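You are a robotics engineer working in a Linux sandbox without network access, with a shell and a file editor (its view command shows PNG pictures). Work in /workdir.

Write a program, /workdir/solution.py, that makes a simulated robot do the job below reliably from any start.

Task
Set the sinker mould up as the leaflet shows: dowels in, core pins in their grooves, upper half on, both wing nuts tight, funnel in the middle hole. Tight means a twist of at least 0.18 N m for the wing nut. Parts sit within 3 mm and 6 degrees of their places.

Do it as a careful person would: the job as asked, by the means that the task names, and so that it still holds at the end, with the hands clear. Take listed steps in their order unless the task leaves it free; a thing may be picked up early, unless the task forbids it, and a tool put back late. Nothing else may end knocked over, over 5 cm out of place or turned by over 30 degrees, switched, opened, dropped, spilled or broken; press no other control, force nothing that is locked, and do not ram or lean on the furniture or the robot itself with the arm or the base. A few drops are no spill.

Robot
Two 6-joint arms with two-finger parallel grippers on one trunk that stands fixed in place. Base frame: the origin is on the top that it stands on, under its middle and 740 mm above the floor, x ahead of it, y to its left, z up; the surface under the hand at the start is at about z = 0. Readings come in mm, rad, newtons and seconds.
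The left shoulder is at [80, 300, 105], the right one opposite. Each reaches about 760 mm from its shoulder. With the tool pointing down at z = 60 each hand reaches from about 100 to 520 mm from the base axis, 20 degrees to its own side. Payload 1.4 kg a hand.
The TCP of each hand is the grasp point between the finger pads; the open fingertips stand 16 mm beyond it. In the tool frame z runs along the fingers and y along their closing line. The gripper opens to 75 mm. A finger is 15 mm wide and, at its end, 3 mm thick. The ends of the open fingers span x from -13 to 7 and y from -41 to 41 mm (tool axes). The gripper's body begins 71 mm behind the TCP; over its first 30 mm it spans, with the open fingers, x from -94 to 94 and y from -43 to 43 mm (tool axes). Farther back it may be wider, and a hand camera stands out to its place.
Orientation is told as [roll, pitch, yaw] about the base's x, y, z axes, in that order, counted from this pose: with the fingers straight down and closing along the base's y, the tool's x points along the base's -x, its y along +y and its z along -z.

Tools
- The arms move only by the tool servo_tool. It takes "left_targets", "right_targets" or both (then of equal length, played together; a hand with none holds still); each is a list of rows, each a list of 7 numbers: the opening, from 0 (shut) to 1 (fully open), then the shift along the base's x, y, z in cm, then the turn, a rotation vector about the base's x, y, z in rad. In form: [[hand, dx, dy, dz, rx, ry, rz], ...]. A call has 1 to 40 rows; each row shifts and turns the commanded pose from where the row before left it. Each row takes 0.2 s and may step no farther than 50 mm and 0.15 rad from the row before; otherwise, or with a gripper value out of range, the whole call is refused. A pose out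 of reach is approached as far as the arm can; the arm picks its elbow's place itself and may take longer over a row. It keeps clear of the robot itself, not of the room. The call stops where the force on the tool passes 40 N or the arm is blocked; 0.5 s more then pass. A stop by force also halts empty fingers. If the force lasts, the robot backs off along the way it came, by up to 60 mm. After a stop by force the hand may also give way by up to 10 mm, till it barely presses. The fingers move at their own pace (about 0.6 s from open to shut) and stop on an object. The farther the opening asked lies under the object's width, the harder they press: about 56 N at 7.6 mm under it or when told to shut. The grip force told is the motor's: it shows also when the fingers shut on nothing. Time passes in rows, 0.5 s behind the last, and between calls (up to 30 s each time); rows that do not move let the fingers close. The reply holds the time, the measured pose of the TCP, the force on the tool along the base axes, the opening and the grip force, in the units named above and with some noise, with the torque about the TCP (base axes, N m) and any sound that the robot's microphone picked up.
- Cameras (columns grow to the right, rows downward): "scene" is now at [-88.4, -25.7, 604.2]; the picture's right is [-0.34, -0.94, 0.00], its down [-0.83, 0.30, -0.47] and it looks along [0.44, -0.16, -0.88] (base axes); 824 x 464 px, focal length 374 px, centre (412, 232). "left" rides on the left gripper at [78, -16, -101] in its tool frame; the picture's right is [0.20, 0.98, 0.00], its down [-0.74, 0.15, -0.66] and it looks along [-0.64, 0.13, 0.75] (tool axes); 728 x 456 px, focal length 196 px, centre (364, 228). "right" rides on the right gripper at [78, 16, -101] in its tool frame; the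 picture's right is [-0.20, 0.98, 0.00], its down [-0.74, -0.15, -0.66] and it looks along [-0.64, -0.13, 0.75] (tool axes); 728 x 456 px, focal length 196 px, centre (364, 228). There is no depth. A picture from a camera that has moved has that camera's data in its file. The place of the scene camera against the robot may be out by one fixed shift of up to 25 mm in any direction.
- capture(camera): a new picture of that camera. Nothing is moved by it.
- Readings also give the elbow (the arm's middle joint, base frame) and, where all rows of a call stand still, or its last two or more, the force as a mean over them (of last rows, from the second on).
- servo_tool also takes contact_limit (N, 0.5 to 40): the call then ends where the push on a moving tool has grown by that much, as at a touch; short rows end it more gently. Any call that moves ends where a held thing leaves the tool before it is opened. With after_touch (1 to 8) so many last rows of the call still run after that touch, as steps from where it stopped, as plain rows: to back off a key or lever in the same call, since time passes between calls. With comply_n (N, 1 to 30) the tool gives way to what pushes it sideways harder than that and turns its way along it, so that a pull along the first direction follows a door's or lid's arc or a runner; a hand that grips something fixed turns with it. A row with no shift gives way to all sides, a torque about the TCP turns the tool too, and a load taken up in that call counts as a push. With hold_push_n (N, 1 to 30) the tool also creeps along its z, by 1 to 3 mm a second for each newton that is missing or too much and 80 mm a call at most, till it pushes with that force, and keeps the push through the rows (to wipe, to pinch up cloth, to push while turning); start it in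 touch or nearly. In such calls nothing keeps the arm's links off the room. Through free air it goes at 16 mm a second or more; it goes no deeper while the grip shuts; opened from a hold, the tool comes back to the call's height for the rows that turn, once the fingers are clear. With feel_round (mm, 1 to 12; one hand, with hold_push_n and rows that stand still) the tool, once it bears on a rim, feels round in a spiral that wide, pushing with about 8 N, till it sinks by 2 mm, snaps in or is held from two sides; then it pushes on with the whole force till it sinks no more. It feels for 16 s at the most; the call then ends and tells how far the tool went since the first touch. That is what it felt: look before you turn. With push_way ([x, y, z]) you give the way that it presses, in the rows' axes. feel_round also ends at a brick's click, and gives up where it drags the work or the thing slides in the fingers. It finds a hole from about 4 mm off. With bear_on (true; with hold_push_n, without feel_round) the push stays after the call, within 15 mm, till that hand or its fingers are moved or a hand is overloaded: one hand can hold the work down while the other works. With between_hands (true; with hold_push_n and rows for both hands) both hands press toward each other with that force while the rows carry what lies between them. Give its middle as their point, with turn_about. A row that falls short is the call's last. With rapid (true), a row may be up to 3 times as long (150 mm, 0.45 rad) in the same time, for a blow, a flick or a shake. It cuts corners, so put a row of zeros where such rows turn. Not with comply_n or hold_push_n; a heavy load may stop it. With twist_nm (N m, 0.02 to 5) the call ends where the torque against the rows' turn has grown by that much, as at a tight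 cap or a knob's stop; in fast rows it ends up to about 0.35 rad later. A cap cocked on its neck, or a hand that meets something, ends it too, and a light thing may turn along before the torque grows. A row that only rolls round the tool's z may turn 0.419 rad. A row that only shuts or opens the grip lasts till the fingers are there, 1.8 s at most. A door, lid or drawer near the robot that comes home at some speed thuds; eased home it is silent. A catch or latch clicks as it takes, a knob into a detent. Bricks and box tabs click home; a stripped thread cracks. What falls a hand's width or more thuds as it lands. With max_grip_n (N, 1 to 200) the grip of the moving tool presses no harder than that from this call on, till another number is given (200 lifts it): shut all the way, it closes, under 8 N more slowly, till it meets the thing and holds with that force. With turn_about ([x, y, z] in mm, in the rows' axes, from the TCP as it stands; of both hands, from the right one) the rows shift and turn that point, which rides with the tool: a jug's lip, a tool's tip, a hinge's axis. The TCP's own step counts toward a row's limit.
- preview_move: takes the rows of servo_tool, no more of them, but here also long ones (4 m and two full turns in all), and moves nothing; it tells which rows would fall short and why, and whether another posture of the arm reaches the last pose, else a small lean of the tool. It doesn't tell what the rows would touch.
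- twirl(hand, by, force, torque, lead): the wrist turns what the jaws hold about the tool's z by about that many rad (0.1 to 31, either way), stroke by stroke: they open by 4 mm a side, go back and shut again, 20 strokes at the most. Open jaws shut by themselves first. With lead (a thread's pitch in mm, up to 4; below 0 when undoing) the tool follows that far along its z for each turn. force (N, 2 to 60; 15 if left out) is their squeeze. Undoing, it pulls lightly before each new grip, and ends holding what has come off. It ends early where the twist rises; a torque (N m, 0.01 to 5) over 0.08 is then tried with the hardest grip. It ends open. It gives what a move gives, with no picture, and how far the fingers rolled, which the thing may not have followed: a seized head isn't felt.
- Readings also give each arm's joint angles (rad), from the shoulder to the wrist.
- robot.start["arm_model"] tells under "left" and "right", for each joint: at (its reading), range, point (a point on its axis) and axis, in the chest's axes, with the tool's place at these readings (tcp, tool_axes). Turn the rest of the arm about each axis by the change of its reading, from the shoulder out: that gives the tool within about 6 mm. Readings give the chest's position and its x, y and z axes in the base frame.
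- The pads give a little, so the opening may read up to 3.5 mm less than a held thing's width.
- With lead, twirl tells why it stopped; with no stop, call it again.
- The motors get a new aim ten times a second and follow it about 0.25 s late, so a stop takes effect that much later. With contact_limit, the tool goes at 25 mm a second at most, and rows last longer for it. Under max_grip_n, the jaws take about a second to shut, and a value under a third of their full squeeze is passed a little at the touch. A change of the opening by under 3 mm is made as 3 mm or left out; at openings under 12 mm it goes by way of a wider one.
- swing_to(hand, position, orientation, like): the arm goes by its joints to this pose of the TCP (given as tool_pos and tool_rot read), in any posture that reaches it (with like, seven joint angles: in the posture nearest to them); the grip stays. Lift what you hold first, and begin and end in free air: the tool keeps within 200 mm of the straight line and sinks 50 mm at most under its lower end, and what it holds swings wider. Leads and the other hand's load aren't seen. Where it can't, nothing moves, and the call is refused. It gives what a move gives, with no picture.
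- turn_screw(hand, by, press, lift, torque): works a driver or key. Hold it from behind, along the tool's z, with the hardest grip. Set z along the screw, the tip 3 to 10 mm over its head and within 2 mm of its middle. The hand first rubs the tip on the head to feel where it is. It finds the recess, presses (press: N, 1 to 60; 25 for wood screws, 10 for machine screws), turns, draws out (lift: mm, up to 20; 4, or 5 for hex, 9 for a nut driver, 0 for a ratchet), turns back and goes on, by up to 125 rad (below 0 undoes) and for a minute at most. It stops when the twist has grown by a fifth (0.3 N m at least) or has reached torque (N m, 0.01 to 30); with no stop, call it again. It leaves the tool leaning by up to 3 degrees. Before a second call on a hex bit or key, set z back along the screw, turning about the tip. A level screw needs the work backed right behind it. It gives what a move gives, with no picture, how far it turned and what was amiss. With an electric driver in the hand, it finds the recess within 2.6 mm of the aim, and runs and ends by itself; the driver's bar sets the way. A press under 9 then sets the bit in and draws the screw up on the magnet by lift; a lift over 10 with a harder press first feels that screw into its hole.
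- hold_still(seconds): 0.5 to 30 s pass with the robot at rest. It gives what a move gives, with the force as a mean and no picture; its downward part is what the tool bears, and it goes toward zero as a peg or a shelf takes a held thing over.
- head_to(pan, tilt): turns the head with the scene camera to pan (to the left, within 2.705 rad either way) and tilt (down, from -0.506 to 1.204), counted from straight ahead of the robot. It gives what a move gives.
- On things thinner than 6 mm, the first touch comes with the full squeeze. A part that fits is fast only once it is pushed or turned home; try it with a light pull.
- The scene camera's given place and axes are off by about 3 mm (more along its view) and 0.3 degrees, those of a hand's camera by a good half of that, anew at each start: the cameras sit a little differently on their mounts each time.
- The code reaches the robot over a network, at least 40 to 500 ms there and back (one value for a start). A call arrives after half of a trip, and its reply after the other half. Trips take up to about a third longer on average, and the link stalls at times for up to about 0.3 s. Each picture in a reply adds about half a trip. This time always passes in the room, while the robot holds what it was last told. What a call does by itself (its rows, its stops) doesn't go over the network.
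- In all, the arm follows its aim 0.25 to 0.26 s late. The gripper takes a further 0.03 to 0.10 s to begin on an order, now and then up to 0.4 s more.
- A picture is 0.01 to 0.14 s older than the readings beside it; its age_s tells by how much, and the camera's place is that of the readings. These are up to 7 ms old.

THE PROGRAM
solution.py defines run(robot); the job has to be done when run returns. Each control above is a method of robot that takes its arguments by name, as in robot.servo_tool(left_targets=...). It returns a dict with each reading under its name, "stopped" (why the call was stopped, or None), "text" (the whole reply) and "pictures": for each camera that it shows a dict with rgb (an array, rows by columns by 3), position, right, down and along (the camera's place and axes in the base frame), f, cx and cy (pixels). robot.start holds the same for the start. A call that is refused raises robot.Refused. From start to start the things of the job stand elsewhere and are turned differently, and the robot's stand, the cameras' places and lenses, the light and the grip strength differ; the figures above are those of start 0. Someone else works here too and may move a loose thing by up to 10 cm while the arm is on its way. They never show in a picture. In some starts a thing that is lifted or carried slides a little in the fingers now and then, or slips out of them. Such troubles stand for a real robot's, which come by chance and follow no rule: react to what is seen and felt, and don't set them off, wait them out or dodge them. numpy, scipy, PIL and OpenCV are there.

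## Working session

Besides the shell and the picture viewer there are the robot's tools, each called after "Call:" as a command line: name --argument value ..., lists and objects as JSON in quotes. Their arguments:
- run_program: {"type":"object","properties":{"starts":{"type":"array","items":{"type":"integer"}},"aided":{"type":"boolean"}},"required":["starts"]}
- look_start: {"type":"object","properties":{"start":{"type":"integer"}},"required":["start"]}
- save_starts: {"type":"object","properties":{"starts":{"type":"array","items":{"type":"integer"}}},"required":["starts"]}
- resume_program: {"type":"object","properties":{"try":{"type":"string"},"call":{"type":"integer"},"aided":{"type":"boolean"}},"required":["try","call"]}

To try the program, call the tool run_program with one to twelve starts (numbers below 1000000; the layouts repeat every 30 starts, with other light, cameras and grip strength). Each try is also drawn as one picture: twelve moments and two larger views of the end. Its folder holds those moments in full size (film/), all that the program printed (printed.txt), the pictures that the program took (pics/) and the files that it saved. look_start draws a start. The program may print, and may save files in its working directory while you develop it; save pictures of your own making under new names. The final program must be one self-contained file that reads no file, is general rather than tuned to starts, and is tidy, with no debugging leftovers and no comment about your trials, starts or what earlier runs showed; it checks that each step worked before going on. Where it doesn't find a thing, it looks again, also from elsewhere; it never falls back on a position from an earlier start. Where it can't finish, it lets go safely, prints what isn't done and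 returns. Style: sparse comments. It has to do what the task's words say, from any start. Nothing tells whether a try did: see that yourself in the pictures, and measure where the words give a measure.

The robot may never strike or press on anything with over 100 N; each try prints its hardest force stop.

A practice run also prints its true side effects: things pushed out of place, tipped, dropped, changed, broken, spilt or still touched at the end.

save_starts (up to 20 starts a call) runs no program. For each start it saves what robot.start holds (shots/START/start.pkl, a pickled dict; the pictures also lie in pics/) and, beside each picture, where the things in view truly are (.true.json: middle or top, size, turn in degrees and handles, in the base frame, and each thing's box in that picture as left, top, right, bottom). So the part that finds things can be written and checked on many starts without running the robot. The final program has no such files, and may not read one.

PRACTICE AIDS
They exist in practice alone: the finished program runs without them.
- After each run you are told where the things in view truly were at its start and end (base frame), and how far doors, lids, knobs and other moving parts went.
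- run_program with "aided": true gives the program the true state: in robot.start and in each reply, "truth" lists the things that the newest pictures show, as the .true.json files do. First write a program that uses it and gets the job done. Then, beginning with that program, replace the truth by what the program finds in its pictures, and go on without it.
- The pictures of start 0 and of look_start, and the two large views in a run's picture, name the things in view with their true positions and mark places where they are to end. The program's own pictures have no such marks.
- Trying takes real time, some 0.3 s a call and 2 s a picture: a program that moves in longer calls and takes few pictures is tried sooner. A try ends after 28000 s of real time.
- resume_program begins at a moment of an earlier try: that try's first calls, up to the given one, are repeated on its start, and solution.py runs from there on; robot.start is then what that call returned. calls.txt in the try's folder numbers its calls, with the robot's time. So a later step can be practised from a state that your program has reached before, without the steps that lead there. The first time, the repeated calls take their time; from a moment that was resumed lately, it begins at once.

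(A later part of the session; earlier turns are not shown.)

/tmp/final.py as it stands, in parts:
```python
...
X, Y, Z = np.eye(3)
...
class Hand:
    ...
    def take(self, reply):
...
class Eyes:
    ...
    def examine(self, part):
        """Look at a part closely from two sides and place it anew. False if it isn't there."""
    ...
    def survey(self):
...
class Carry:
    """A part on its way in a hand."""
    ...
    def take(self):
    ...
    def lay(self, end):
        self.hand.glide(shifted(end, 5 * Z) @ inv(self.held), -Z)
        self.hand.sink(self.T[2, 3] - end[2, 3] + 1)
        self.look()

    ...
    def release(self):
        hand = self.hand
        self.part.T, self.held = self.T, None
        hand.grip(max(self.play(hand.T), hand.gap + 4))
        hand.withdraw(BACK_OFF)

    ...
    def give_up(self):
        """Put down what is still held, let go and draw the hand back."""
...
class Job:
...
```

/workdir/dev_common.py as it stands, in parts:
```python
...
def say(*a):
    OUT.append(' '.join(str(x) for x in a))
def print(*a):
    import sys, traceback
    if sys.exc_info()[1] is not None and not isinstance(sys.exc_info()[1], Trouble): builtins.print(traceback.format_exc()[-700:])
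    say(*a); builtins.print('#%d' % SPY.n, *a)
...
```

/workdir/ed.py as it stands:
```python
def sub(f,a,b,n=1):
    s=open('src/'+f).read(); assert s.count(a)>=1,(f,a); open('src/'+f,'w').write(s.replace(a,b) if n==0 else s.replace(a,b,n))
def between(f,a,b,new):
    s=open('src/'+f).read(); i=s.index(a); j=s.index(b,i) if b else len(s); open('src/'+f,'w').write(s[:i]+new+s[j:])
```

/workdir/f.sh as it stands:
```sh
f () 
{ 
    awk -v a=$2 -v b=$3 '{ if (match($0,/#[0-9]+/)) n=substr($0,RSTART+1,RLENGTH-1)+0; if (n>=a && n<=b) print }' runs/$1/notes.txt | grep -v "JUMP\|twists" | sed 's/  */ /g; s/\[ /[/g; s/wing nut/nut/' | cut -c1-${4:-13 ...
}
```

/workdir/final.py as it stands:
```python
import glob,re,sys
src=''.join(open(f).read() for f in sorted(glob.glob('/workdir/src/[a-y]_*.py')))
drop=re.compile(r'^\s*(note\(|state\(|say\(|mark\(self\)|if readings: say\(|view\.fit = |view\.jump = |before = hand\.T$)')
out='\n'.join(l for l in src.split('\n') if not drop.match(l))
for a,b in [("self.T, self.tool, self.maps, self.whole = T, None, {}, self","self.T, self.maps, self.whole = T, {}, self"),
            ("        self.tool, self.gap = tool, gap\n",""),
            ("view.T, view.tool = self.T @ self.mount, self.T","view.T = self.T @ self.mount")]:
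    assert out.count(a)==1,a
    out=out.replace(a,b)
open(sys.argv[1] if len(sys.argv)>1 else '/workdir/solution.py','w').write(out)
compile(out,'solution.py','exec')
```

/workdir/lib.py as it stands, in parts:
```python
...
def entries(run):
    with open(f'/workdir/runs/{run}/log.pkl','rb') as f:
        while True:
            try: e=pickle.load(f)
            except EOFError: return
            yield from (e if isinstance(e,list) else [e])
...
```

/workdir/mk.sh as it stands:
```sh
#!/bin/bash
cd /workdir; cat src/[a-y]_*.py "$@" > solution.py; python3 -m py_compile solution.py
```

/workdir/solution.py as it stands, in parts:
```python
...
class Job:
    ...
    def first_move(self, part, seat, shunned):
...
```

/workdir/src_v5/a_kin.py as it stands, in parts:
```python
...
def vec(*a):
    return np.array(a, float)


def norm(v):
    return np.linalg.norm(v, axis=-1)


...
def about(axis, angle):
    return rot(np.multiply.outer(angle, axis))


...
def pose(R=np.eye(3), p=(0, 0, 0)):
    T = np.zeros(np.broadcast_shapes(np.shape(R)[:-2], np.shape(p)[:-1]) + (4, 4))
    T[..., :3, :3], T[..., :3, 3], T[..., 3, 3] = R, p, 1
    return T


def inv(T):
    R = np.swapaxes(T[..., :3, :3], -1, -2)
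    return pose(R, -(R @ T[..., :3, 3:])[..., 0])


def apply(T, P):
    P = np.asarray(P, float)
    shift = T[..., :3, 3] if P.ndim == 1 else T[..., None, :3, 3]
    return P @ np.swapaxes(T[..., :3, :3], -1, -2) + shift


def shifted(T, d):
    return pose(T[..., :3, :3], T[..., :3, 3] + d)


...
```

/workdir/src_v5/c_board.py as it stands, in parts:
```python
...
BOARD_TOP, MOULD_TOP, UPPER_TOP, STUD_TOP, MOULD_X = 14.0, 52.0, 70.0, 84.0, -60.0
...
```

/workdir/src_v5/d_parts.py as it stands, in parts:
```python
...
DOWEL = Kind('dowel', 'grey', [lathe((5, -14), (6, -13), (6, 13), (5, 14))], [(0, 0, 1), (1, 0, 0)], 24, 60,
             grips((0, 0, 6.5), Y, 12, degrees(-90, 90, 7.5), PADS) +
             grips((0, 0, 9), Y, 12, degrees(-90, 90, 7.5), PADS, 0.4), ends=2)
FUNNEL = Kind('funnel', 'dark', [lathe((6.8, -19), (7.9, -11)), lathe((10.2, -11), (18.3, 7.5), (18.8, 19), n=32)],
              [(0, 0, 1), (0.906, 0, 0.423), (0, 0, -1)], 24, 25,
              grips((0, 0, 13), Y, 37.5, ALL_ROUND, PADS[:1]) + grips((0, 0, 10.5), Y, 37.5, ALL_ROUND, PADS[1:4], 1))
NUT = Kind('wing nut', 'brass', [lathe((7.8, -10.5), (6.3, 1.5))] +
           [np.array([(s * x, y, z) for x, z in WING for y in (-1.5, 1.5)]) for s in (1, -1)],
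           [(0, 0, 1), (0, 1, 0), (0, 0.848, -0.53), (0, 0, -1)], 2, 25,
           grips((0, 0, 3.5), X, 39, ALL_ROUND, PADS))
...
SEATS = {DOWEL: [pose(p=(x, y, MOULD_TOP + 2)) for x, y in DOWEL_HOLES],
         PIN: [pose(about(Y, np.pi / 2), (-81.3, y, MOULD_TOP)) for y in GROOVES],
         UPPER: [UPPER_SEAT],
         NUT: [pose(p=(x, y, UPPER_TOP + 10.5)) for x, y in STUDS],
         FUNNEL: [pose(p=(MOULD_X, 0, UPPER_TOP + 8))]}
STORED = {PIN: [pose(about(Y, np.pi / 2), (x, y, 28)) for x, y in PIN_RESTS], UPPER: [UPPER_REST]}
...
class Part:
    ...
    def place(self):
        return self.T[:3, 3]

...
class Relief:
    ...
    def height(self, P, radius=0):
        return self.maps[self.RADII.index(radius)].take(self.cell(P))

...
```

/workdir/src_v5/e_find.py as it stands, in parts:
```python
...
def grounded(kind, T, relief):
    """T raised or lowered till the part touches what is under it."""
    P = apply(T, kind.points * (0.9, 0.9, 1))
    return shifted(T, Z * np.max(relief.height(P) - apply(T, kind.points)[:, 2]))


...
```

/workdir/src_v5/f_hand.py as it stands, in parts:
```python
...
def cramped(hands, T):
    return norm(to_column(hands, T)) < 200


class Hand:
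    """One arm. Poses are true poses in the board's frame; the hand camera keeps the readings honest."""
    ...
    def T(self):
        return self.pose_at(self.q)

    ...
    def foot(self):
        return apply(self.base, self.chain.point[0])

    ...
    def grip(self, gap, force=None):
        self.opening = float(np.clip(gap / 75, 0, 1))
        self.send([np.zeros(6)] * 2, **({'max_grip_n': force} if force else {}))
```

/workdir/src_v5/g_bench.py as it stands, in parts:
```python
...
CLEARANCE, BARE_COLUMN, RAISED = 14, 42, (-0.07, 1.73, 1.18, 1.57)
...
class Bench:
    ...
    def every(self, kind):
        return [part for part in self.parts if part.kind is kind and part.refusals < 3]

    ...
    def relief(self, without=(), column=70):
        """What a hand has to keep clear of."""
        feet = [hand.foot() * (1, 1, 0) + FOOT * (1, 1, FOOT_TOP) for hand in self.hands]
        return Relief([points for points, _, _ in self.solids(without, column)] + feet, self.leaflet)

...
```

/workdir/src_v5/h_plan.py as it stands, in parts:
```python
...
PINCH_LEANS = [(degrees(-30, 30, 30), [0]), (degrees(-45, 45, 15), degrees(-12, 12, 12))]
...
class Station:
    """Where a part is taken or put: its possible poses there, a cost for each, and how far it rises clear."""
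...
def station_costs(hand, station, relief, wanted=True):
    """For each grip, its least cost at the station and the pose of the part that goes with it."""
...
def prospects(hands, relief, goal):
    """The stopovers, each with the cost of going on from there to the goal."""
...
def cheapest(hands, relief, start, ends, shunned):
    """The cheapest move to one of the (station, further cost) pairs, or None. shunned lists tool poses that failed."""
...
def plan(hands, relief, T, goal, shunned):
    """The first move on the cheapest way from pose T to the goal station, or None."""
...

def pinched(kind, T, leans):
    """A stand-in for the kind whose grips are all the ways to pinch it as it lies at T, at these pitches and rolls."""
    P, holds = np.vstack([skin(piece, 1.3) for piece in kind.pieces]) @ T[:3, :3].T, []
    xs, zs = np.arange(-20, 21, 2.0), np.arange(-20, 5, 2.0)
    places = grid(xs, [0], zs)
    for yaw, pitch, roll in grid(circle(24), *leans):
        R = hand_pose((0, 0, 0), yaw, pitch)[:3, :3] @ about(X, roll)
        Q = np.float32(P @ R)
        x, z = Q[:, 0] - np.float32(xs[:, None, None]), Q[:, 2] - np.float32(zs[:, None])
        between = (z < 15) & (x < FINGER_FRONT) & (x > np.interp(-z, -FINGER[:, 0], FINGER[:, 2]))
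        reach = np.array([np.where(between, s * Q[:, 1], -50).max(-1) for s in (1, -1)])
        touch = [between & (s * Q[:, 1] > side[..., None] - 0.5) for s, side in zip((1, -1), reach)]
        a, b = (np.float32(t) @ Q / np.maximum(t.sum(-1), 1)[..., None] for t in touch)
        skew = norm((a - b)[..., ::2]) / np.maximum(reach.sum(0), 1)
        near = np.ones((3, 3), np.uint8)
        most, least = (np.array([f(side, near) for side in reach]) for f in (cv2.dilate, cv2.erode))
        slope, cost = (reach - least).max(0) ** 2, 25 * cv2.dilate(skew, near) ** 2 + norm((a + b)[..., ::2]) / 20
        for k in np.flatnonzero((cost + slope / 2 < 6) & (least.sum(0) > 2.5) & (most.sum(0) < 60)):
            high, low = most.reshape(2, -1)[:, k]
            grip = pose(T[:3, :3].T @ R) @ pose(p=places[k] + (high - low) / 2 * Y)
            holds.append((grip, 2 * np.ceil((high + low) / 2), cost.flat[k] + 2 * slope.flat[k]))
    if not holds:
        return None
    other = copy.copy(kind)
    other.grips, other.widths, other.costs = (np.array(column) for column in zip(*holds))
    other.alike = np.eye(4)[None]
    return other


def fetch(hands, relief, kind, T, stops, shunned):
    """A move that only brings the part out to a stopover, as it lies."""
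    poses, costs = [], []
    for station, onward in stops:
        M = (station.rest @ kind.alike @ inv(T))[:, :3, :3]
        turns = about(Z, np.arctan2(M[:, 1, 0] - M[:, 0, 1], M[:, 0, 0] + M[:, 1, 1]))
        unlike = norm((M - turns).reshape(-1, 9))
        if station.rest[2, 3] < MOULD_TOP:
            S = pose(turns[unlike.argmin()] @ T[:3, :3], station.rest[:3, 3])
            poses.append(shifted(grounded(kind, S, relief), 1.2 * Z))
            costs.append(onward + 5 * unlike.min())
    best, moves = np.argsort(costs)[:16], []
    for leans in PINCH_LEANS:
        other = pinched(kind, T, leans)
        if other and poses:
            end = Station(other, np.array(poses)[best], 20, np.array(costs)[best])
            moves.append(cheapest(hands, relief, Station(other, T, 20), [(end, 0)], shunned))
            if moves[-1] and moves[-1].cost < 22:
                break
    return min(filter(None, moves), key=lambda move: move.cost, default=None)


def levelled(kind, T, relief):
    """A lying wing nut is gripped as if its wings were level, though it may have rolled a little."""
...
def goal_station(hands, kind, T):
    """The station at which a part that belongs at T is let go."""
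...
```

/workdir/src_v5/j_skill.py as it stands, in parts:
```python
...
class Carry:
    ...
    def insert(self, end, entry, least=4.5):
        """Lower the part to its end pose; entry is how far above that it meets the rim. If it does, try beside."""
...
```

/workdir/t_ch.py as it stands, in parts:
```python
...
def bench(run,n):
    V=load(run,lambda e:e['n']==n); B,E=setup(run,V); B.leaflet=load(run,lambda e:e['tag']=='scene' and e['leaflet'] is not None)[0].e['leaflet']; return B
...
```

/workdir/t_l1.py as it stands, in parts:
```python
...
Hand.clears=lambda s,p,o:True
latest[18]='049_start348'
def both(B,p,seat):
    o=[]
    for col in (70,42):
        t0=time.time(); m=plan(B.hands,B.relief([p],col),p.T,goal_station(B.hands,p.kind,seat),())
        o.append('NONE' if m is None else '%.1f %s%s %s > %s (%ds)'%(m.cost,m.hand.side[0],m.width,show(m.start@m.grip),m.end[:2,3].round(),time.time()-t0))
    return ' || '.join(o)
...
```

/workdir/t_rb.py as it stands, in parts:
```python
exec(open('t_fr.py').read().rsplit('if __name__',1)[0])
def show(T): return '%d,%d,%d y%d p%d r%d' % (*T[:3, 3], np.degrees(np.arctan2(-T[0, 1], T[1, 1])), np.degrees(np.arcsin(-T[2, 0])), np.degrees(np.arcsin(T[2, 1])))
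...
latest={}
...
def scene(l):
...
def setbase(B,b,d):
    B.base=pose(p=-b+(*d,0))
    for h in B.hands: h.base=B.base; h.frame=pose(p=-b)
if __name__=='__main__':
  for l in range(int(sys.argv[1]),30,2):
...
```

View /workdir/o.png

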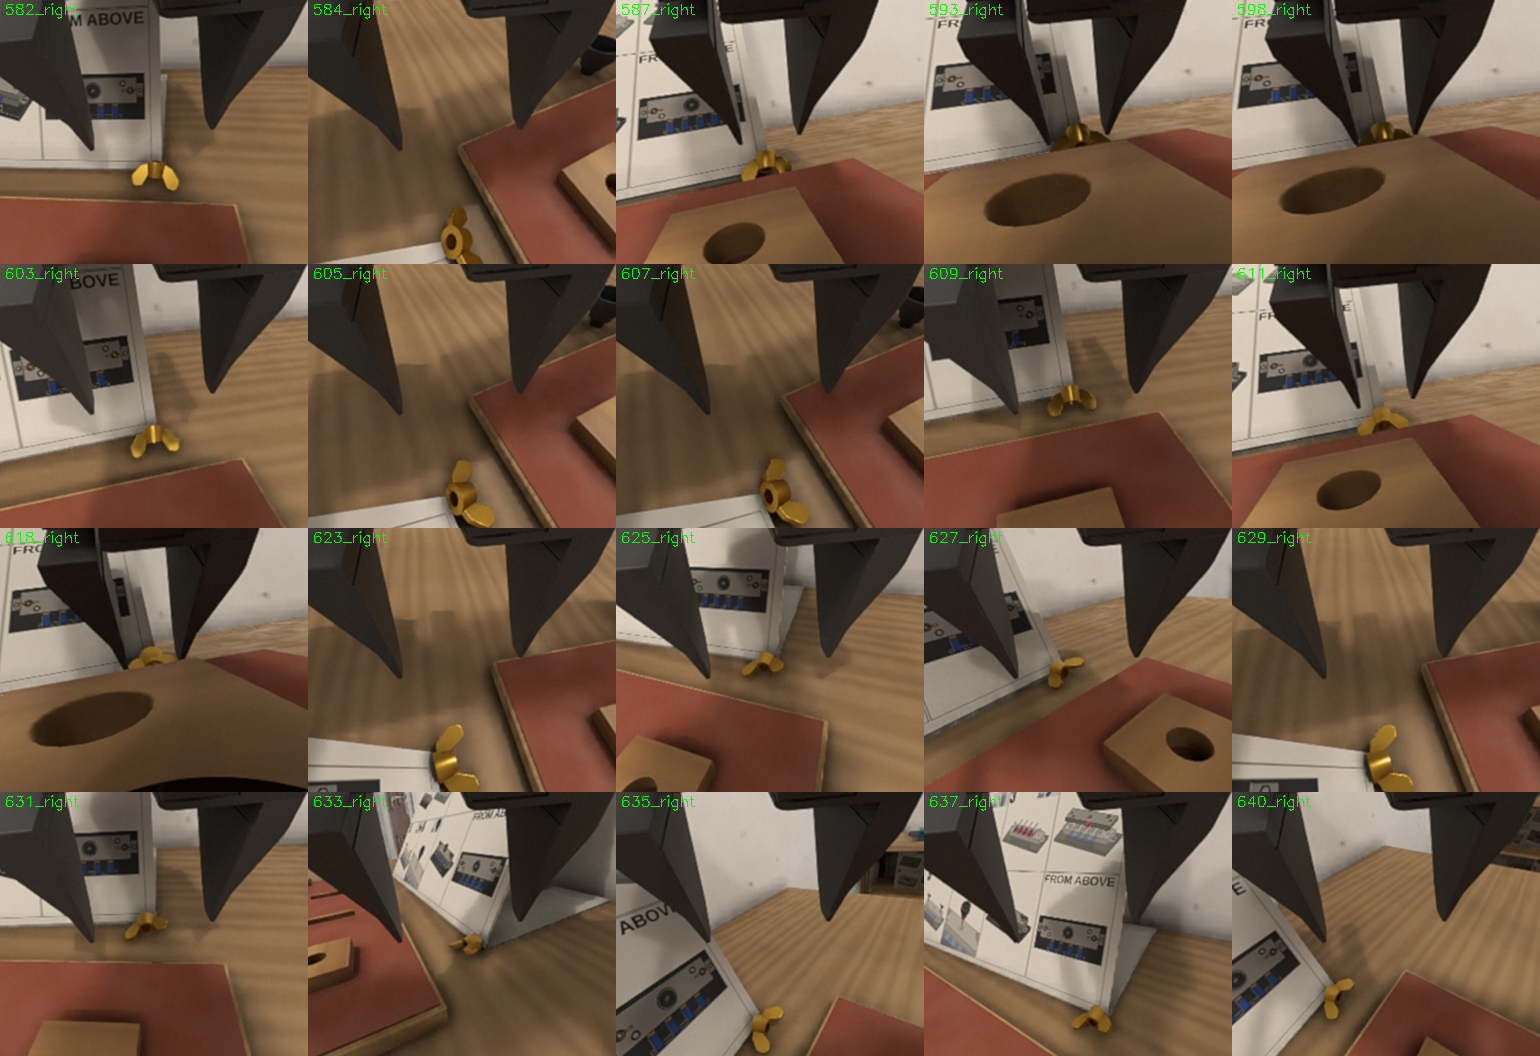

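```bash
cd /workdir; python3 - <<'EOF'
import sys; sys.path.insert(0,'/workdir')
from ed import *
sub('h_plan.py',"xs, zs = np.arange(-20, 21, 2.0), np.arange(-20, 5, 2.0)","xs, zs = np.arange(-22, 23, 2.0), np.arange(-22, 7, 2.0)")
sub('h_plan.py',"most, least = (np.array([f(side, near) for side in reach]) for f in (cv2.dilate, cv2.erode))",
"most, least = (np.array([f(side, near, borderValue=-50) for side in reach]) for f in (cv2.dilate, cv2.erode))")
EOF
cat > t_pw.py <<'EOF'
exec(open('t_rb.py').read().rsplit('if __name__',1)[0])
Hand.clears=lambda s,p,o:True
latest[18]='049_start348'
src=open('src/h_plan.py').read()
src=src[src.index('def pinched'):src.index('def fetch')]
exec(src.replace('slope.flat[k]))','slope.flat[k]))\n            INFO[id(kind), grip.tobytes()] = (slope.flat[k] ** .5, cv2.dilate(skew, near).flat[k], 15 - (a + b)[..., 2].flat[k] / 2 + places[k][2], places[k][2])'),globals())
INFO={}
def best(B,p):
    INFO.clear()
    ms=[plan(B.hands,B.relief([p],col),p.T,goal_station(B.hands,p.kind,SEATS[p.kind][1]),()) for col in ((70,42) if cramped(B.hands,p.T) else (70,))]
    m=min(filter(None,ms),key=lambda m:m.cost,default=None)
    if m is None: return 'NONE'
    if m.station.kind is p.kind: return None
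    return '%.1f %s%s %s '%(m.cost,m.hand.side[0],m.width,show(m.start@m.grip))+'sens %.1f skew %.2f depth %.1f z %d'%INFO[id(p.kind),m.grip.tobytes()]
if __name__=='__main__':
  for l in map(int,sys.argv[1:]):
    B,b=scene(l); setbase(B,b,(0,0))
    for p in B.every(NUT):
        r=best(B,p)
        if r: print(l,p.place.round(),r,flush=True)
EOF
(python3 t_pw.py 1 18 20 15 21 24 19 > o1.txt 2>&1 &  python3 t_pw.py 3 17 8 14 23 0 25 > o0.txt 2>&1; wait); cat o1.txt o0.txt
```

```text
1 [-164. -196.    8.] 25.6 l34.0 -154,-195,23 y-173 p30 r10 sens 0.8 skew 0.09 depth 1.0 z -18
18 [-169. -122.    8.] 21.0 r12.0 -182,-113,23 y119 p0 r12 sens 0.1 skew 0.10 depth 2.5 z -14
20 [-165. -207.    8.] 20.3 l14.0 -182,-213,17 y180 p0 r0 sens 0.3 skew 0.20 depth 5.1 z -10
15 [ 165. -208.   11.] 27.4 r16.0 164,-209,32 y90 p29 r0 sens 0.0 skew 0.06 depth 2.9 z -20
21 [172.  20.   8.] 23.4 r12.0 180,27,25 y-8 p30 r10 sens 0.1 skew 0.13 depth 1.6 z -10
24 [  69. -293.    8.] 17.6 r14.0 73,-297,23 y90 p29 r0 sens 0.0 skew 0.07 depth 2.9 z -16
19 [  64. -281.   10.] 22.0 r32.0 69,-281,26 y0 p0 r12 sens 0.6 skew 0.09 depth 2.0 z -16
3 [-167. -154.    8.] 20.8 l14.0 -175,-149,23 y0 p0 r0 sens 0.1 skew 0.07 depth 3.2 z -16
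3 [-157. -268.   11.] 22.1 l34.0 -166,-269,22 y-131 p15 r11 sens 0.8 skew 0.05 depth 2.9 z -10
17 [-153. -279.    8.] 21.1 l12.0 -162,-287,19 y-90 p30 r0 sens 0.0 skew 0.09 depth 3.1 z -6
8 [ -24. -293.    8.] 17.3 r12.0 -16,-308,19 y-30 p0 r0 sens 0.0 skew 0.01 depth 3.0 z -12
14 [ -89. -260.   22.] 17.9 r12.0 -81,-275,31 y-30 p0 r0 sens 0.0 skew 0.02 depth 5.1 z -10
23 [ -72. -290.    8.] 17.5 r12.0 -57,-300,17 y0 p0 r0 sens 0.0 skew 0.07 depth 5.1 z -10
0 [  17. -291.    8.] 17.4 r34.0 24,-298,17 y-30 p0 r0 sens 0.2 skew 0.04 depth 5.0 z -10
25 [   3. -273.    9.] 23.6 r14.0 8,-265,30 y90 p45 r0 sens 0.5 skew 0.07 depth 2.5 z -10
```

```bash
cd /workdir; cat > dev_exp15.py <<'EOF'


def _run(robot):
    job = Job(robot); bench, eyes = job.bench, job.eyes
    eyes.survey()
    for part in bench.every(NUT):
        out, shunned = [], []
        for k in range(4):
            carry = None
            try:
                if not eyes.examine(part):
                    out.append('unseen'); break
                move = job.first_move(part, SEATS[NUT][1], shunned)
                if move is None:
                    out.append('NONE'); break
                if move.station.kind is NUT: break
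                say('PLAN', 'nut', '%.1f' % move.cost, move.hand.side, move.width, show(move.start @ move.grip), '->', show(move.end @ move.grip), move.station.final)
                out.append('%.0f/%s%d' % (move.cost, move.hand.side[0], move.width))
                carry = Carry(eyes, part, move)
                carry.take()
                out[-1] += ' ok%.0f' % move.hand.gap
                carry.lay(carry.origin)
                carry.release()
                shunned = []
            except Trouble as t:
                say('Setback', t)
                if out: out[-1] += ' X(%s)' % str(t)[4:18]
                if carry:
                    shunned.append(move.start @ move.grip); carry.give_up()
        if out: print(' | '.join(out))
EOF
./mk.sh dev_common.py dev_exp15.py
```

```text
(no output)
```

Call:
run_program --starts '[405,15,1,3,17,21,8,23]' --aided true

```text
start 405: the program ran to its end; ended at 274 s after 168 calls; force stops 0; side effects: none; picture: runs/063_start405/film.png
truly, at the start (base frame, mm): core pin middle [267.0, 210.0, 28.0], turned -90.0 degrees; core pin middle [267.0, 160.0, 28.0], turned -90.0 degrees; core pin middle [382.0, 210.0, 28.0], turned -90.0 degrees; core pin middle [382.0, 160.0, 28.0], turned -90.0 degrees; steel dowel middle [411.0, -251.0, 28.0], turned 124.0 degrees; steel dowel middle [150.0, -164.0, 14.0], turned -162.0 degrees; upper mould half middle [405.0, 0.0, 30.0], turned -90.0 degrees; pouring funnel middle [311.0, -293.0, 19.0], turned 118.0 degrees; wing nut middle [486.0, -4.0, 22.0], turned -38.0 degrees; wing nut middle [504.0, -208.0, 11.0], turned 101.0 degrees; casting board middle [340.0, 0.0, 14.0], turned -90.0 degrees; sinker mould middle [266.0, 0.0, 49.0], turned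 -90.0 degrees; mould leaflet middle [620.0, 0.0, 133.0], turned -90.0 degrees
truly, at the end (base frame, mm): core pin middle [267.0, 210.0, 28.0], turned -90.0 degrees; core pin middle [267.0, 160.0, 28.0], turned -90.0 degrees; core pin middle [382.0, 210.0, 28.0], turned -90.0 degrees; core pin middle [382.0, 160.0, 28.0], turned -90.0 degrees; steel dowel middle [411.0, -251.0, 28.0], turned 124.0 degrees; steel dowel middle [150.0, -164.0, 14.0], turned -162.0 degrees; upper mould half middle [405.0, 0.0, 30.0], turned -90.0 degrees; wing nut middle [486.0, -4.0, 22.0], turned -39.0 degrees; wing nut middle [503.0, -203.0, 11.0], turned 100.0 degrees; mould leaflet middle [620.0, 0.0, 133.0], turned -90.0 degrees; casting board middle [340.0, 0.0, 14.0], turned -90.0 degrees; sinker mould middle [266.0, 0.0, 49.0], turned -90.0 degrees
#164 27/r16 ok14 | 27/r16 ok14 | 27/r16 ok14 | 27/r16 ok14

start 15: the program ran to its end; ended at 268 s after 165 calls; force stops 0; side effects: none; picture: runs/063_start15/film.png
truly, at the start (base frame, mm): core pin middle [267.0, 210.0, 28.0], turned -90.0 degrees; core pin middle [267.0, 160.0, 28.0], turned -90.0 degrees; core pin middle [382.0, 210.0, 28.0], turned -90.0 degrees; core pin middle [382.0, 160.0, 28.0], turned -90.0 degrees; steel dowel middle [411.0, -251.0, 28.0], turned 124.0 degrees; steel dowel middle [150.0, -164.0, 14.0], turned -162.0 degrees; upper mould half middle [405.0, 0.0, 30.0], turned -90.0 degrees; pouring funnel middle [311.0, -293.0, 19.0], turned 118.0 degrees; wing nut middle [486.0, -4.0, 22.0], turned -38.0 degrees; wing nut middle [504.0, -208.0, 11.0], turned 101.0 degrees; casting board middle [340.0, 0.0, 14.0], turned -90.0 degrees; sinker mould middle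 [266.0, 0.0, 49.0], turned -90.0 degrees; mould leaflet middle [620.0, 0.0, 133.0], turned -90.0 degrees
truly, at the end (base frame, mm): 
#161 27/r16 ok14 | 28/r16 ok14 | 28/r16 ok15 | 27/r16 ok14

start 1: the program ran to its end; ended at 338 s after 237 calls; force stops 0; side effects: none; picture: runs/063_start1/film.png
truly, at the start (base frame, mm): core pin middle [217.0, 210.0, 28.0], turned -90.0 degrees; core pin middle [217.0, 160.0, 28.0], turned -90.0 degrees; core pin middle [332.0, 210.0, 28.0], turned -90.0 degrees; core pin middle [332.0, 160.0, 28.0], turned -90.0 degrees; steel dowel middle [398.0, -280.0, 14.0], turned -172.0 degrees; steel dowel middle [295.0, -134.0, 28.0], turned -177.0 degrees; upper mould half middle [355.0, 0.0, 30.0], turned -90.0 degrees; pouring funnel middle [271.0, -214.0, 33.0], turned -64.0 degrees; wing nut middle [419.0, -249.0, 22.0], turned 171.0 degrees; wing nut middle [126.0, -195.0, 8.0], turned -57.0 degrees; mould leaflet middle [565.0, 9.0, 133.0], turned -92.0 degrees; casting board middle [290.0, 0.0, 14.0], turned -90.0 degrees; sinker mould middle [216.0, 0.0, 49.0], turned -90.0 degrees
truly, at the end (base frame, mm): core pin middle [217.0, 210.0, 28.0], turned -90.0 degrees; core pin middle [217.0, 160.0, 28.0], turned -90.0 degrees; core pin middle [332.0, 210.0, 28.0], turned -90.0 degrees; core pin middle [332.0, 160.0, 28.0], turned -90.0 degrees; steel dowel middle [398.0, -280.0, 14.0], turned -172.0 degrees; steel dowel middle [295.0, -134.0, 28.0], turned -177.0 degrees; upper mould half middle [355.0, 0.0, 30.0], turned -90.0 degrees; pouring funnel middle [271.0, -214.0, 33.0], turned -64.0 degrees; wing nut middle [417.0, -248.0, 22.0], turned 171.0 degrees; wing nut middle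 [122.0, -189.0, 8.0], turned -164.0 degrees; casting board middle [290.0, 0.0, 14.0], turned -90.0 degrees; mould leaflet middle [565.0, 9.0, 133.0], turned -92.0 degrees; sinker mould middle [216.0, 0.0, 49.0], turned -90.0 degrees
#230 28/l34 X(fingers closed) | 22/l34 X(wing nut slipp) | 27/l30 ok14 | 26/l28 ok14

start 3: the program ran to its end; ended at 572 s after 332 calls; force stops 0; side effects: none; picture: runs/063_start3/film.png
truly, at the start (base frame, mm): core pin middle [267.0, 260.0, 28.0], turned -90.0 degrees; core pin middle [267.0, 210.0, 28.0], turned -90.0 degrees; core pin middle [382.0, 260.0, 28.0], turned -90.0 degrees; core pin middle [382.0, 210.0, 28.0], turned -90.0 degrees; steel dowel middle [373.0, -245.0, 14.0], turned 123.0 degrees; steel dowel middle [461.0, -137.0, 28.0], turned 157.0 degrees; upper mould half middle [405.0, 50.0, 30.0], turned -90.0 degrees; pouring funnel middle [484.0, 14.0, 33.0], turned 164.0 degrees; wing nut middle [172.0, -104.0, 9.0], turned 4.0 degrees; wing nut middle [183.0, -218.0, 11.0], turned 176.0 degrees; casting board middle [340.0, 50.0, 14.0], turned -90.0 degrees; sinker mould middle [266.0, 50.0, 49.0], turned -90.0 degrees; mould leaflet middle [632.0, 61.0, 133.0], turned -90.0 degrees
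truly, at the end (base frame, mm): core pin middle [268.0, 260.0, 28.0], turned -90.0 degrees; core pin middle [383.0, 260.0, 28.0], turned -90.0 degrees; core pin middle [382.0, 210.0, 28.0], turned -90.0 degrees; steel dowel middle [373.0, -245.0, 14.0], turned 123.0 degrees; pouring funnel middle [484.0, 14.0, 33.0], turned 164.0 degrees; wing nut middle [168.0, -106.0, 8.0], turned -1.0 degrees; wing nut middle [175.0, -226.0, 8.0], turned -112.0 degrees; sinker mould middle [266.0, 50.0, 49.0], turned -90.0 degrees; casting board middle [340.0, 50.0, 14.0], turned -90.0 degrees
#168 21/l14 ok12 | 20/l14 ok11 | 21/r28 ok18 | 19/l14 ok12
#332 23/l32 ok30 | 23/l32 ok12 | 25/l18 ok12 | 24/l14 ok12

start 17: the program ran to its end; ended at 280 s after 206 calls; force stops 0; side effects: none; picture: runs/063_start17/film.png
truly, at the start (base frame, mm): core pin middle [267.0, 260.0, 28.0], turned -90.0 degrees; core pin middle [267.0, 210.0, 28.0], turned -90.0 degrees; core pin middle [382.0, 260.0, 28.0], turned -90.0 degrees; core pin middle [382.0, 210.0, 28.0], turned -90.0 degrees; steel dowel middle [469.0, -22.0, 28.0], turned -25.0 degrees; steel dowel middle [171.0, -135.0, 14.0], turned 131.0 degrees; upper mould half middle [405.0, 50.0, 30.0], turned -90.0 degrees; pouring funnel middle [266.0, -249.0, 14.0], turned 5.0 degrees; wing nut middle [461.0, -84.0, 22.0], turned 104.0 degrees; wing nut middle [187.0, -229.0, 8.0], turned 33.0 degrees; casting board middle [340.0, 50.0, 14.0], turned -90.0 degrees; sinker mould middle [266.0, 50.0, 49.0], turned -90.0 degrees; mould leaflet middle [614.0, 22.0, 133.0], turned -88.0 degrees
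truly, at the end (base frame, mm): steel dowel middle [171.0, -135.0, 14.0], turned 131.0 degrees; pouring funnel middle [266.0, -249.0, 14.0], turned 5.0 degrees; wing nut middle [187.0, -245.0, 8.0], turned 115.0 degrees; sinker mould middle [266.0, 50.0, 49.0], turned -90.0 degrees; casting board middle [340.0, 50.0, 14.0], turned -90.0 degrees
#206 22/r32 ok12 | 22/r14 ok12 | 22/r14 ok12 | 23/l14 ok12

start 21: the program ran to its end; ended at 305 s after 182 calls; force stops 0; side effects: none; picture: runs/063_start21/film.png
truly, at the start (base frame, mm): core pin middle [267.0, 110.0, 28.0], turned -90.0 degrees; core pin middle [267.0, 60.0, 28.0], turned -90.0 degrees; core pin middle [382.0, 110.0, 28.0], turned -90.0 degrees; core pin middle [382.0, 60.0, 28.0], turned -90.0 degrees; steel dowel middle [179.0, 41.0, 14.0], turned -125.0 degrees; steel dowel middle [209.0, -335.0, 28.0], turned 99.0 degrees; upper mould half middle [405.0, -100.0, 30.0], turned -90.0 degrees; pouring funnel middle [486.0, -226.0, 33.0], turned -108.0 degrees; wing nut middle [512.0, -79.0, 8.0], turned -128.0 degrees; wing nut middle [298.0, -411.0, 8.0], turned -17.0 degrees; casting board middle [340.0, -100.0, 14.0], turned -90.0 degrees; sinker mould middle [266.0, -100.0, 49.0], turned -90.0 degrees; mould leaflet middle [628.0, -163.0, 133.0], turned -91.0 degrees
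truly, at the end (base frame, mm): core pin middle [267.0, 110.0, 28.0], turned -90.0 degrees; core pin middle [267.0, 60.0, 28.0], turned -90.0 degrees; core pin middle [382.0, 110.0, 28.0], turned -90.0 degrees; core pin middle [382.0, 60.0, 28.0], turned -90.0 degrees; steel dowel middle [179.0, 41.0, 14.0], turned -125.0 degrees; upper mould half middle [405.0, -100.0, 30.0], turned -90.0 degrees; pouring funnel middle [486.0, -226.0, 33.0], turned -108.0 degrees; wing nut middle [513.0, -83.0, 8.0], turned -122.0 degrees; wing nut middle [298.0, -411.0, 8.0], turned -17.0 degrees; mould leaflet middle [629.0, -163.0, 133.0], turned -91.0 degrees; casting board middle [340.0, -100.0, 14.0], turned -90.0 degrees; sinker mould middle [266.0, -100.0, 49.0], turned -90.0 degrees
#182 23/r12 ok10 | 24/r14 ok12 | 22/r14 X(fingers closed) | 24/r24 ok15

start 8: the program ran to its end; ended at 136 s after 87 calls; force stops 0; side effects: none; picture: runs/063_start8/film.png
truly, at the start (base frame, mm): core pin middle [267.0, 210.0, 28.0], turned -90.0 degrees; core pin middle [267.0, 160.0, 28.0], turned -90.0 degrees; core pin middle [382.0, 210.0, 28.0], turned -90.0 degrees; core pin middle [382.0, 160.0, 28.0], turned -90.0 degrees; steel dowel middle [370.0, -241.0, 28.0], turned 0.0 degrees; steel dowel middle [352.0, -278.0, 14.0], turned 126.0 degrees; upper mould half middle [405.0, 0.0, 30.0], turned -90.0 degrees; pouring funnel middle [450.0, -214.0, 33.0], turned 178.0 degrees; wing nut middle [333.0, -218.0, 22.0], turned -106.0 degrees; wing nut middle [316.0, -293.0, 8.0], turned 93.0 degrees; casting board middle [340.0, 0.0, 14.0], turned -90.0 degrees; mould leaflet middle [607.0, 41.0, 133.0], turned -91.0 degrees; sinker mould middle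 [266.0, 0.0, 49.0], turned -90.0 degrees
truly, at the end (base frame, mm): core pin middle [267.0, 210.0, 28.0], turned -90.0 degrees; core pin middle [267.0, 160.0, 28.0], turned -90.0 degrees; core pin middle [382.0, 210.0, 28.0], turned -90.0 degrees; core pin middle [382.0, 160.0, 28.0], turned -90.0 degrees; steel dowel middle [370.0, -241.0, 28.0], turned 0.0 degrees; steel dowel middle [352.0, -278.0, 14.0], turned 126.0 degrees; upper mould half middle [405.0, 0.0, 30.0], turned -90.0 degrees; pouring funnel middle [450.0, -214.0, 33.0], turned 178.0 degrees; wing nut middle [333.0, -218.0, 22.0], turned -106.0 degrees; wing nut middle [316.0, -296.0, 8.0], turned 89.0 degrees; casting board middle [340.0, 0.0, 14.0], turned -90.0 degrees; sinker mould middle [266.0, 0.0, 49.0], turned -90.0 degrees; mould leaflet middle [607.0, 41.0, 133.0], turned -91.0 degrees
#83 20/r12 ok10

start 23: the program ran to its end; ended at 149 s after 99 calls; force stops 0; side effects: none; picture: runs/063_start23/film.png
truly, at the start (base frame, mm): core pin middle [267.0, 210.0, 28.0], turned -90.0 degrees; core pin middle [267.0, 160.0, 28.0], turned -90.0 degrees; core pin middle [382.0, 210.0, 28.0], turned -90.0 degrees; core pin middle [382.0, 160.0, 28.0], turned -90.0 degrees; steel dowel middle [210.0, -177.0, 28.0], turned -174.0 degrees; steel dowel middle [408.0, -279.0, 14.0], turned 94.0 degrees; upper mould half middle [405.0, 0.0, 30.0], turned -90.0 degrees; pouring funnel middle [168.0, -198.0, 19.0], turned 81.0 degrees; wing nut middle [367.0, -219.0, 22.0], turned -94.0 degrees; wing nut middle [268.0, -290.0, 8.0], turned 120.0 degrees; casting board middle [340.0, 0.0, 14.0], turned -90.0 degrees; sinker mould middle [266.0, 0.0, 49.0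], turned -90.0 degrees; mould leaflet middle [612.0, -3.0, 133.0], turned -90.0 degrees
truly, at the end (base frame, mm): core pin middle [267.0, 210.0, 28.0], turned -90.0 degrees; core pin middle [267.0, 160.0, 28.0], turned -90.0 degrees; core pin middle [382.0, 210.0, 28.0], turned -90.0 degrees; core pin middle [382.0, 160.0, 28.0], turned -90.0 degrees; steel dowel middle [210.0, -177.0, 28.0], turned -174.0 degrees; steel dowel middle [408.0, -279.0, 14.0], turned 94.0 degrees; upper mould half middle [405.0, 0.0, 30.0], turned -90.0 degrees; pouring funnel middle [168.0, -198.0, 19.0], turned 81.0 degrees; wing nut middle [367.0, -219.0, 22.0], turned -94.0 degrees; wing nut middle [268.0, -292.0, 8.0], turned 120.0 degrees; casting board middle [340.0, 0.0, 14.0], turned -90.0 degrees; sinker mould middle [266.0, 0.0, 49.0], turned -90.0 degrees; mould leaflet middle [612.0, -3.0, 133.0], turned -90.0 degrees
#95 20/r12 ok10 | NONE
```

```bash
cd /workdir; . ./f.sh; f 063_start23 55 100 150; cat > t_23.py <<'EOF'
exec(open('t_pw.py').read().rsplit('if __name__',1)[0])
run='063_start23'
es=list(entries(run))
leaf=[e['leaflet'] for e in es if e['tag']=='scene' and e['leaflet'] is not None][-1]
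B,b=scene(23); setbase(B,b,(0,0)); B.leaflet=leaf
for e in es:
    if 'parts' in e and e['n']>=92:
        print(e['n'],[(k[:4],T[:3,3].round(),T[2,:3].round(2)) for k,T in e['parts'] if T is not None and k=='wing nut'])
B.parts=[Part(KINDS[k],T) for k,T in es[-1]['parts']]
for p in B.every(NUT):
    print(p.place.round(1),best(B,p))
    rel=B.relief([p]); goal=goal_station(B.hands,NUT,SEATS[NUT][1]); stops=prospects(B.hands,rel,goal)
    print(len(stops),np.sort([c for _,c in stops])[:5],sum(s.rest[2,3]<MOULD_TOP for s,_ in stops))
EOF
python3 t_23.py
```

```text
#57 examine dowel 0.66 [68.5 -278.3 14. ] t0 | err [0.5 0.7 -0. ] t0
#59 examine dowel 0.69 [68.5 -278.5 14. ] t0 | err [0.5 0.5 -0. ] t0
#62 examine nut 0.87 [-72. -290.2 7.8] t90 | err [-0. -0.2 -0.2] t90
#65 examine nut 0.86 [-72. -289.6 7.7] t90 | err [-0. 0.4 -0.3] t90
PLAN nut 19.8 right 12.0 -58,-300,17 y0 p0 r0 -> -35,-347,19 y-116 p0 r0 False
#67 refresh nut 0.86 [-71.7 -290.1 7.5] t90 | err [0.3 -0.1 -0.5] t90
#73 at grip 3.9 miss [0.1 0.3 0.1] shift [0.1 -0.2 -0.1] roll 0
#74 shut 12 r [-0.5 -0.5 -1.3 -0. 0.3 -0.2] F [-0.3 0.2 0.6] M [-0.03 0.03 -0.01] gap 10.3
#77 lifted nut 0.00 [-70.5 -289.7 24.7] t90 | err [0.5 0.3 -0.3] t90 [13.42 10.79 8.7 ]
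#86 laid r [0.3 0.8 1.3 0. -0.4 0. ] F [-0.2 -0.2 0.8] M [-0.01 0.04 0.02] gap 10.3
#87 laid nut 0.00 [-71.9 -290.1 8.7] t90 | err [1.1 -0.1 -0.3] t90
#92 examine nut 0.85 [-71.6 -292. 7.8] t90 | err [0.4 0. -0.2] t90
#95 examine nut 0.86 [-71.4 -291.8 7.8] t90 | err [0.6 0.2 -0.2] t90
20/r12 ok10 | NONE
#97 examine nut 0.89 [27.2 -219.5 21.8] t90 | err [0.2 -0.5 -0.2] t90
#99 examine nut 0.87 [27.4 -219.7 21.9] t90 | err [0.4 -0.7 -0.1] t90
RSS 352 CPU 32
92 [('wing', array([ -72., -290.,    9.]), array([-0.,  1.,  0.])), ('wing', array([  28., -219.,   22.]), array([ 0.,  1., -0.]))]
95 [('wing', array([ -72., -290.,    9.]), array([-0.,  1.,  0.])), ('wing', array([  28., -219.,   22.]), array([ 0.,  1., -0.]))]
97 [('wing', array([ -71., -292.,    8.]), array([ 0.26,  0.97, -0.  ])), ('wing', array([  28., -219.,   22.]), array([ 0.,  1., -0.]))]
99 [('wing', array([ -71., -292.,    8.]), array([ 0.26,  0.97, -0.  ])), ('wing', array([  28., -219.,   22.]), array([ 0.,  1., -0.]))]
[ -71.4 -291.8    7.8] NONE
99 [4.6  4.6  4.6  4.64 4.74] 99
[  27.6 -219.    21.8] None
100 [4.6  4.6  4.6  4.64 4.74] 100
```

```bash
cd /workdir; cat >> t_23.py <<'EOF'
p=B.every(NUT)[0]; rel=B.relief([p]); goal=goal_station(B.hands,NUT,SEATS[NUT][1]); stops=prospects(B.hands,rel,goal)
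T=p.T; print(T.round(2), [ (q.kind.name,q.place.round()) for q in B.parts if norm(q.place-p.place)<150])
st=Station(NUT,levelled(NUT,T,rel),20)
print('regular',[np.isfinite(station_costs(h,st,rel)[0]).sum() for h in B.hands])
for leans in PINCH_LEANS:
    o=pinched(NUT,T,leans); print(len(o.grips),[ (np.isfinite(c).sum(), np.min(c+o.costs)) for c in [station_costs(h,Station(o,T,20),rel)[0] for h in B.hands]])
print([ (s.rest[:3,3].round(),round(c,1)) for s,c in sorted(stops,key=lambda r:r[1])[:20]])
EOF
python3 t_23.py | tail -12
```

```text
[ -71.4 -291.8    7.8] NONE
99 [4.6  4.6  4.6  4.64 4.74] 99
[  27.6 -219.    21.8] None
100 [4.6  4.6  4.6  4.64 4.74] 100
[[  -0.46    0.12    0.88  -71.42]
 [   0.85   -0.22    0.48 -291.84]
 [   0.26    0.97   -0.      7.77]
 [   0.      0.      0.      1.  ]] [('funnel', array([-172., -198.,   19.])), ('wing nut', array([ -71., -292.,    8.])), ('wing nut', array([  28., -219.,   22.])), ('dowel', array([-130., -177.,   28.])), ('dowel', array([  68., -279.,   14.]))]
regular [np.int64(0), np.int64(0)]
7936 [(np.int64(365), np.float64(0.889708693730537)), (np.int64(0), np.float64(inf))]
51128 [(np.int64(1501), np.float64(0.8474425989200907)), (np.int64(0), np.float64(inf))]
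[(array([-20., 340.,  10.]), np.float64(4.6)), (array([-20., 340.,  10.]), np.float64(4.6)), (array([-20., 340.,  10.]), np.float64(4.6)), (array([-20., 340.,  10.]), np.float64(4.6)), (array([-20., 340.,  10.]), np.float64(4.7)), (array([-20., 340.,  10.]), np.float64(4.8)), (array([100., 240.,  24.]), np.float64(4.8)), (array([100., 240.,  24.]), np.float64(4.9)), (array([100., 240.,  24.]), np.float64(4.9)), (array([100., 240.,  24.]), np.float64(5.1)), (array([ 10., 120.,  24.]), np.float64(5.5)), (array([ 10., 120.,  24.]), np.float64(5.5)), (array([ 10., 120.,  24.]), np.float64(5.7)), (array([100., 240.,  24.]), np.float64(7.1)), (array([ 10., 120.,  24.]), np.float64(7.2)), (array([ 10., 120.,  24.]), np.float64(8.8)), (array([100., 240.,  24.]), np.float64(9.6)), (array([ 10., 120.,  24.]), np.float64(9.7)), (array([  10., -120.,   24.]), np.float64(10.1)), (array([  10., -120.,   24.]), np.float64(10.8))]
```

```bash
cd /workdir; python3 - <<'EOF'
import sys; sys.path.insert(0,'/workdir')
from ed import *
between('h_plan.py','def fetch(','def levelled(','''def fetch(hands, relief, kind, T, stops, shunned):
    """A move that only brings the part out to a stopover, as it lies."""
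    spots, moves = {}, []
    for station, onward in stops:
        M = (station.rest @ kind.alike @ inv(T))[:, :3, :3]
        turns = about(Z, np.arctan2(M[:, 1, 0] - M[:, 0, 1], M[:, 0, 0] + M[:, 1, 1]))
        unlike = norm((M - turns).reshape(-1, 9))
        if station.rest[2, 3] < MOULD_TOP:
            S = grounded(kind, pose(turns[unlike.argmin()] @ T[:3, :3], station.rest[:3, 3]), relief)
            spots.setdefault(tuple(S[:2, 3]), []).append((onward + 5 * unlike.min(), shifted(S, 1.2 * Z)))
    ends = [end for there in spots.values() for end in sorted(there, key=lambda end: end[0])[:5]]
    for leans in PINCH_LEANS:
        other = pinched(kind, T, leans)
        if other and ends:
            end = Station(other, [S for _, S in ends], 20, [cost for cost, _ in ends])
            moves.append(cheapest(hands, relief, Station(other, T, 20), [(end, 0)], shunned))
            if moves[-1] and moves[-1].cost < 22:
                break
    return min(filter(None, moves), key=lambda move: move.cost, default=None)


''')
EOF
python3 t_23.py 2>&1 | sed -n 5,6p
cat > t_rnd.py <<'EOF'
exec(open('t_pw.py').read().rsplit('if __name__',1)[0])
seed=int(sys.argv[1]); rng=np.random.default_rng(seed); t_end=time.time()+float(sys.argv[2]); n=0; res=[]
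S={}
while time.time()<t_end:
    l=int(rng.choice([1,15,21,3,18,8,23,20]))
    if l not in S: S[l]=scene(l); setbase(*S[l],(0,0))
    B,b=S[l]; keep=list(B.parts); B.parts=[p for p in keep if p.kind is not NUT]
    rel=B.relief(column=BARE_COLUMN)
    P=vec(rng.uniform(110,520),rng.uniform(-420,60),0)-b
    up=rng.choice([1,1,1,1,0,3]); roll=rng.uniform(-.33,.33)*(up==1)
    T=shifted(pose(about(Z,rng.uniform(0,6.28)))@NUT.rests[up]@pose(about(Z,roll)),P+rel.height(P)*Z)
    h=rel.height(apply(T,NUT.cloud),2)
    if h.max()>15 or h.max()-h.min()>1 or norm((P-B.hands[0].foot())[:2])>475: B.parts=keep; continue
    p=Part(NUT,T); B.parts.append(p); t0=time.time(); r=best(B,p); n+=1
    if r and (r=='NONE' or float(r.split()[0])>28): print(l,'base',(T[:3,3]+b).round(),'board',T[:2,3].round(),'up',up,'axis',T[:2,2].round(1),r,'%ds'%(time.time()-t0),flush=True)
    res.append(r is not None)
    B.parts=keep
print(n,'tried,',sum(res),'pinches')
EOF
(python3 t_rnd.py 1 500 > o1.txt 2>&1 &  python3 t_rnd.py 2 500 > o0.txt 2>&1; wait); cat o1.txt o0.txt
```

```text
[ -71.4 -291.8    7.8] 21.9 r14.0 -72,-299,25 y119 p0 r0 sens 0.1 skew 0.07 depth 2.1 z -18
99 [4.6  4.6  4.6  4.64 4.74] 99
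20 base [ 144. -269.   11.] board [-196. -369.] up 3 axis [0. 0.] 29.5 l16.0 -192,-362,31 y-120 p45 r0 sens 0.0 skew 0.03 depth 1.6 z -20 11s
114 tried, 27 pinches
3 base [ 134. -320.   11.] board [-206. -370.] up 3 axis [ 0. -0.] 33.3 r16.0 -201,-376,28 y-68 p-29 r-10 sens 0.2 skew 0.12 depth 2.3 z -20 8s
8 base [ 164. -336.   11.] board [-176. -336.] up 3 axis [-0. -0.] 30.2 r36.0 -168,-342,23 y-68 p-29 r-10 sens 1.0 skew 0.18 depth 1.1 z -16 10s
103 tried, 32 pinches
```

```bash
cd /workdir; cat > t_rnd2.py <<'EOF'
exec(open('t_pw.py').read().rsplit('if __name__',1)[0])
kind={'d':DOWEL,'f':FUNNEL}[sys.argv[1]]; rng=np.random.default_rng(3); t_end=time.time()+float(sys.argv[2]); n=0; res=[]
S={}
def best(B,p):
    ms=[plan(B.hands,B.relief([p],col),p.T,goal_station(B.hands,p.kind,SEATS[p.kind][-1]),()) for col in ((70,42) if cramped(B.hands,p.T) else (70,))]
    return min(filter(None,ms),key=lambda m:m.cost,default=None)
while time.time()<t_end:
    l=int(rng.choice([1,15,21,3,18,8,23,20]))
    if l not in S: S[l]=scene(l); setbase(*S[l],(0,0))
    B,b=S[l]; keep=list(B.parts)
    B.parts=[p for p in keep if p.kind in (NUT,FUNNEL)]+[Part(k,T) for k in STORED for T in STORED[k]] if kind is DOWEL else [p for p in keep if p.kind not in (NUT,FUNNEL)]+[Part(NUT,s) for s in SEATS[NUT]]
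    rel=B.relief(column=BARE_COLUMN)
    P=vec(rng.uniform(110,520),rng.uniform(-420,60),0)-b
    up=rng.choice([0,1])
    T=shifted(pose(about(Z,rng.uniform(0,6.28)))@kind.rests[up],P+rel.height(P)*Z)
    h=rel.height(apply(T,kind.cloud),2)
    if h.max()>15 or h.max()-h.min()>1 or norm((P-B.hands[0].foot())[:2])>475: B.parts=keep; continue
    p=Part(kind,T); B.parts.append(p); t0=time.time(); m=best(B,p); n+=1
    if m is None or m.cost>30: print(l,'base',(T[:3,3]+b).round(),'board',T[:2,3].round(),'up',up,'axis',T[:2,2].round(1),m and round(m.cost),'%ds'%(time.time()-t0),flush=True)
    B.parts=keep
print(n,'tried')
EOF
(python3 t_rnd2.py d 480 > o1.txt 2>&1 &  python3 t_rnd2.py f 480 > o0.txt 2>&1; wait); cat o1.txt o0.txt
```

```text
82 tried
297 tried
```

```bash
cd /workdir; python3 - <<'EOF'
L=[l.split() for l in open('runs/062_start406/calls.txt')]
s=''.join({'servo_tool':'.','capture':'c','preview_move':'p'}.get(l[3],'?') for l in L if len(l)>3)
for i in range(0,len(s),130): print(i,L[i][1],s[i:i+130])
EOF
head -c 400 runs/062_start406/calls.txt
```

```text
0 0.1 cccccc..c.c.c.c.c..c.c.c.c.c.ccp.cp.c.c.c.c.c.c.cp.cp.cp.cp.pp.c.....c.c.cp.c....c.c...c.c.c.....c.c.c.c....c........c.....c....c.
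130 187.8 c.c.c.c.....c.c.c.c.........c.....c.c.c.c.c.....c.c.c.c.........c.....c.cp.cp.c.c.....c.c.c.c.........c.....c.c.c.c.c.....c.c.c.c.
260 331.8 ........c......c.c.c.c..c.c.c.c.c.....c.c.c.c....c..c...c.c.c.c.c.c..c......c.c.c.c.....c...c.c..c.....c....c.c.c.c....c.c....c.c.
390 530.4 c.c....................c.....c.....c.....c.....c.....c.....c.....c....................c....................c....................c.
520 789.3 ......c.c.c.c.c......c.....c.c.c....c.c.c......c.....c.c.c.c.........c...c.c.c......c.....c.c.c.c.........c....c.c.c.....c.c.c.c..
650 951.6 ......c....c..........c.c....c.c.c.c....................c.....c.....c.....c.....c.....c.....c.....c.....c.....c...................
780 1218.0 .c....................c........c.c..c.....c.c.c.c........c........c..........c....c......................c...c.c.c.....c.c.c.c....
910 1364.0 c..........c........c......................................c...c.c.c.....c.c.c.c....c..........c....c.............................
1040 1494.5 .............c...c.c.c.....c.c.c.c....c....c..........c..................................c...c.c.c.....c.c.c.c........c....c......
1170 1627.2 ....c....................................................................................................................c...c.c.c
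1300 1774.9 .c....
1 0.1 s capture
2 2.2 s capture
3 2.8 s capture
4 3.0 s capture
5 3.2 s capture
6 3.3 s capture
7 6.5 s servo_tool
8 8.5 s servo_tool
9 8.6 s capture
10 13.2 s servo_tool
11 13.3 s capture
12 18.3 s servo_tool
13 18.4 s capture
14 20.3 s servo_tool
15 20.4 s capture
16 22.2 s servo_tool
17 22.3 s capture
18 27.5 s servo_tool
19 32.1 s servo_tool
20 32.2 s capture
21 34.3 s servo_tool
22 34.4 s cap
```

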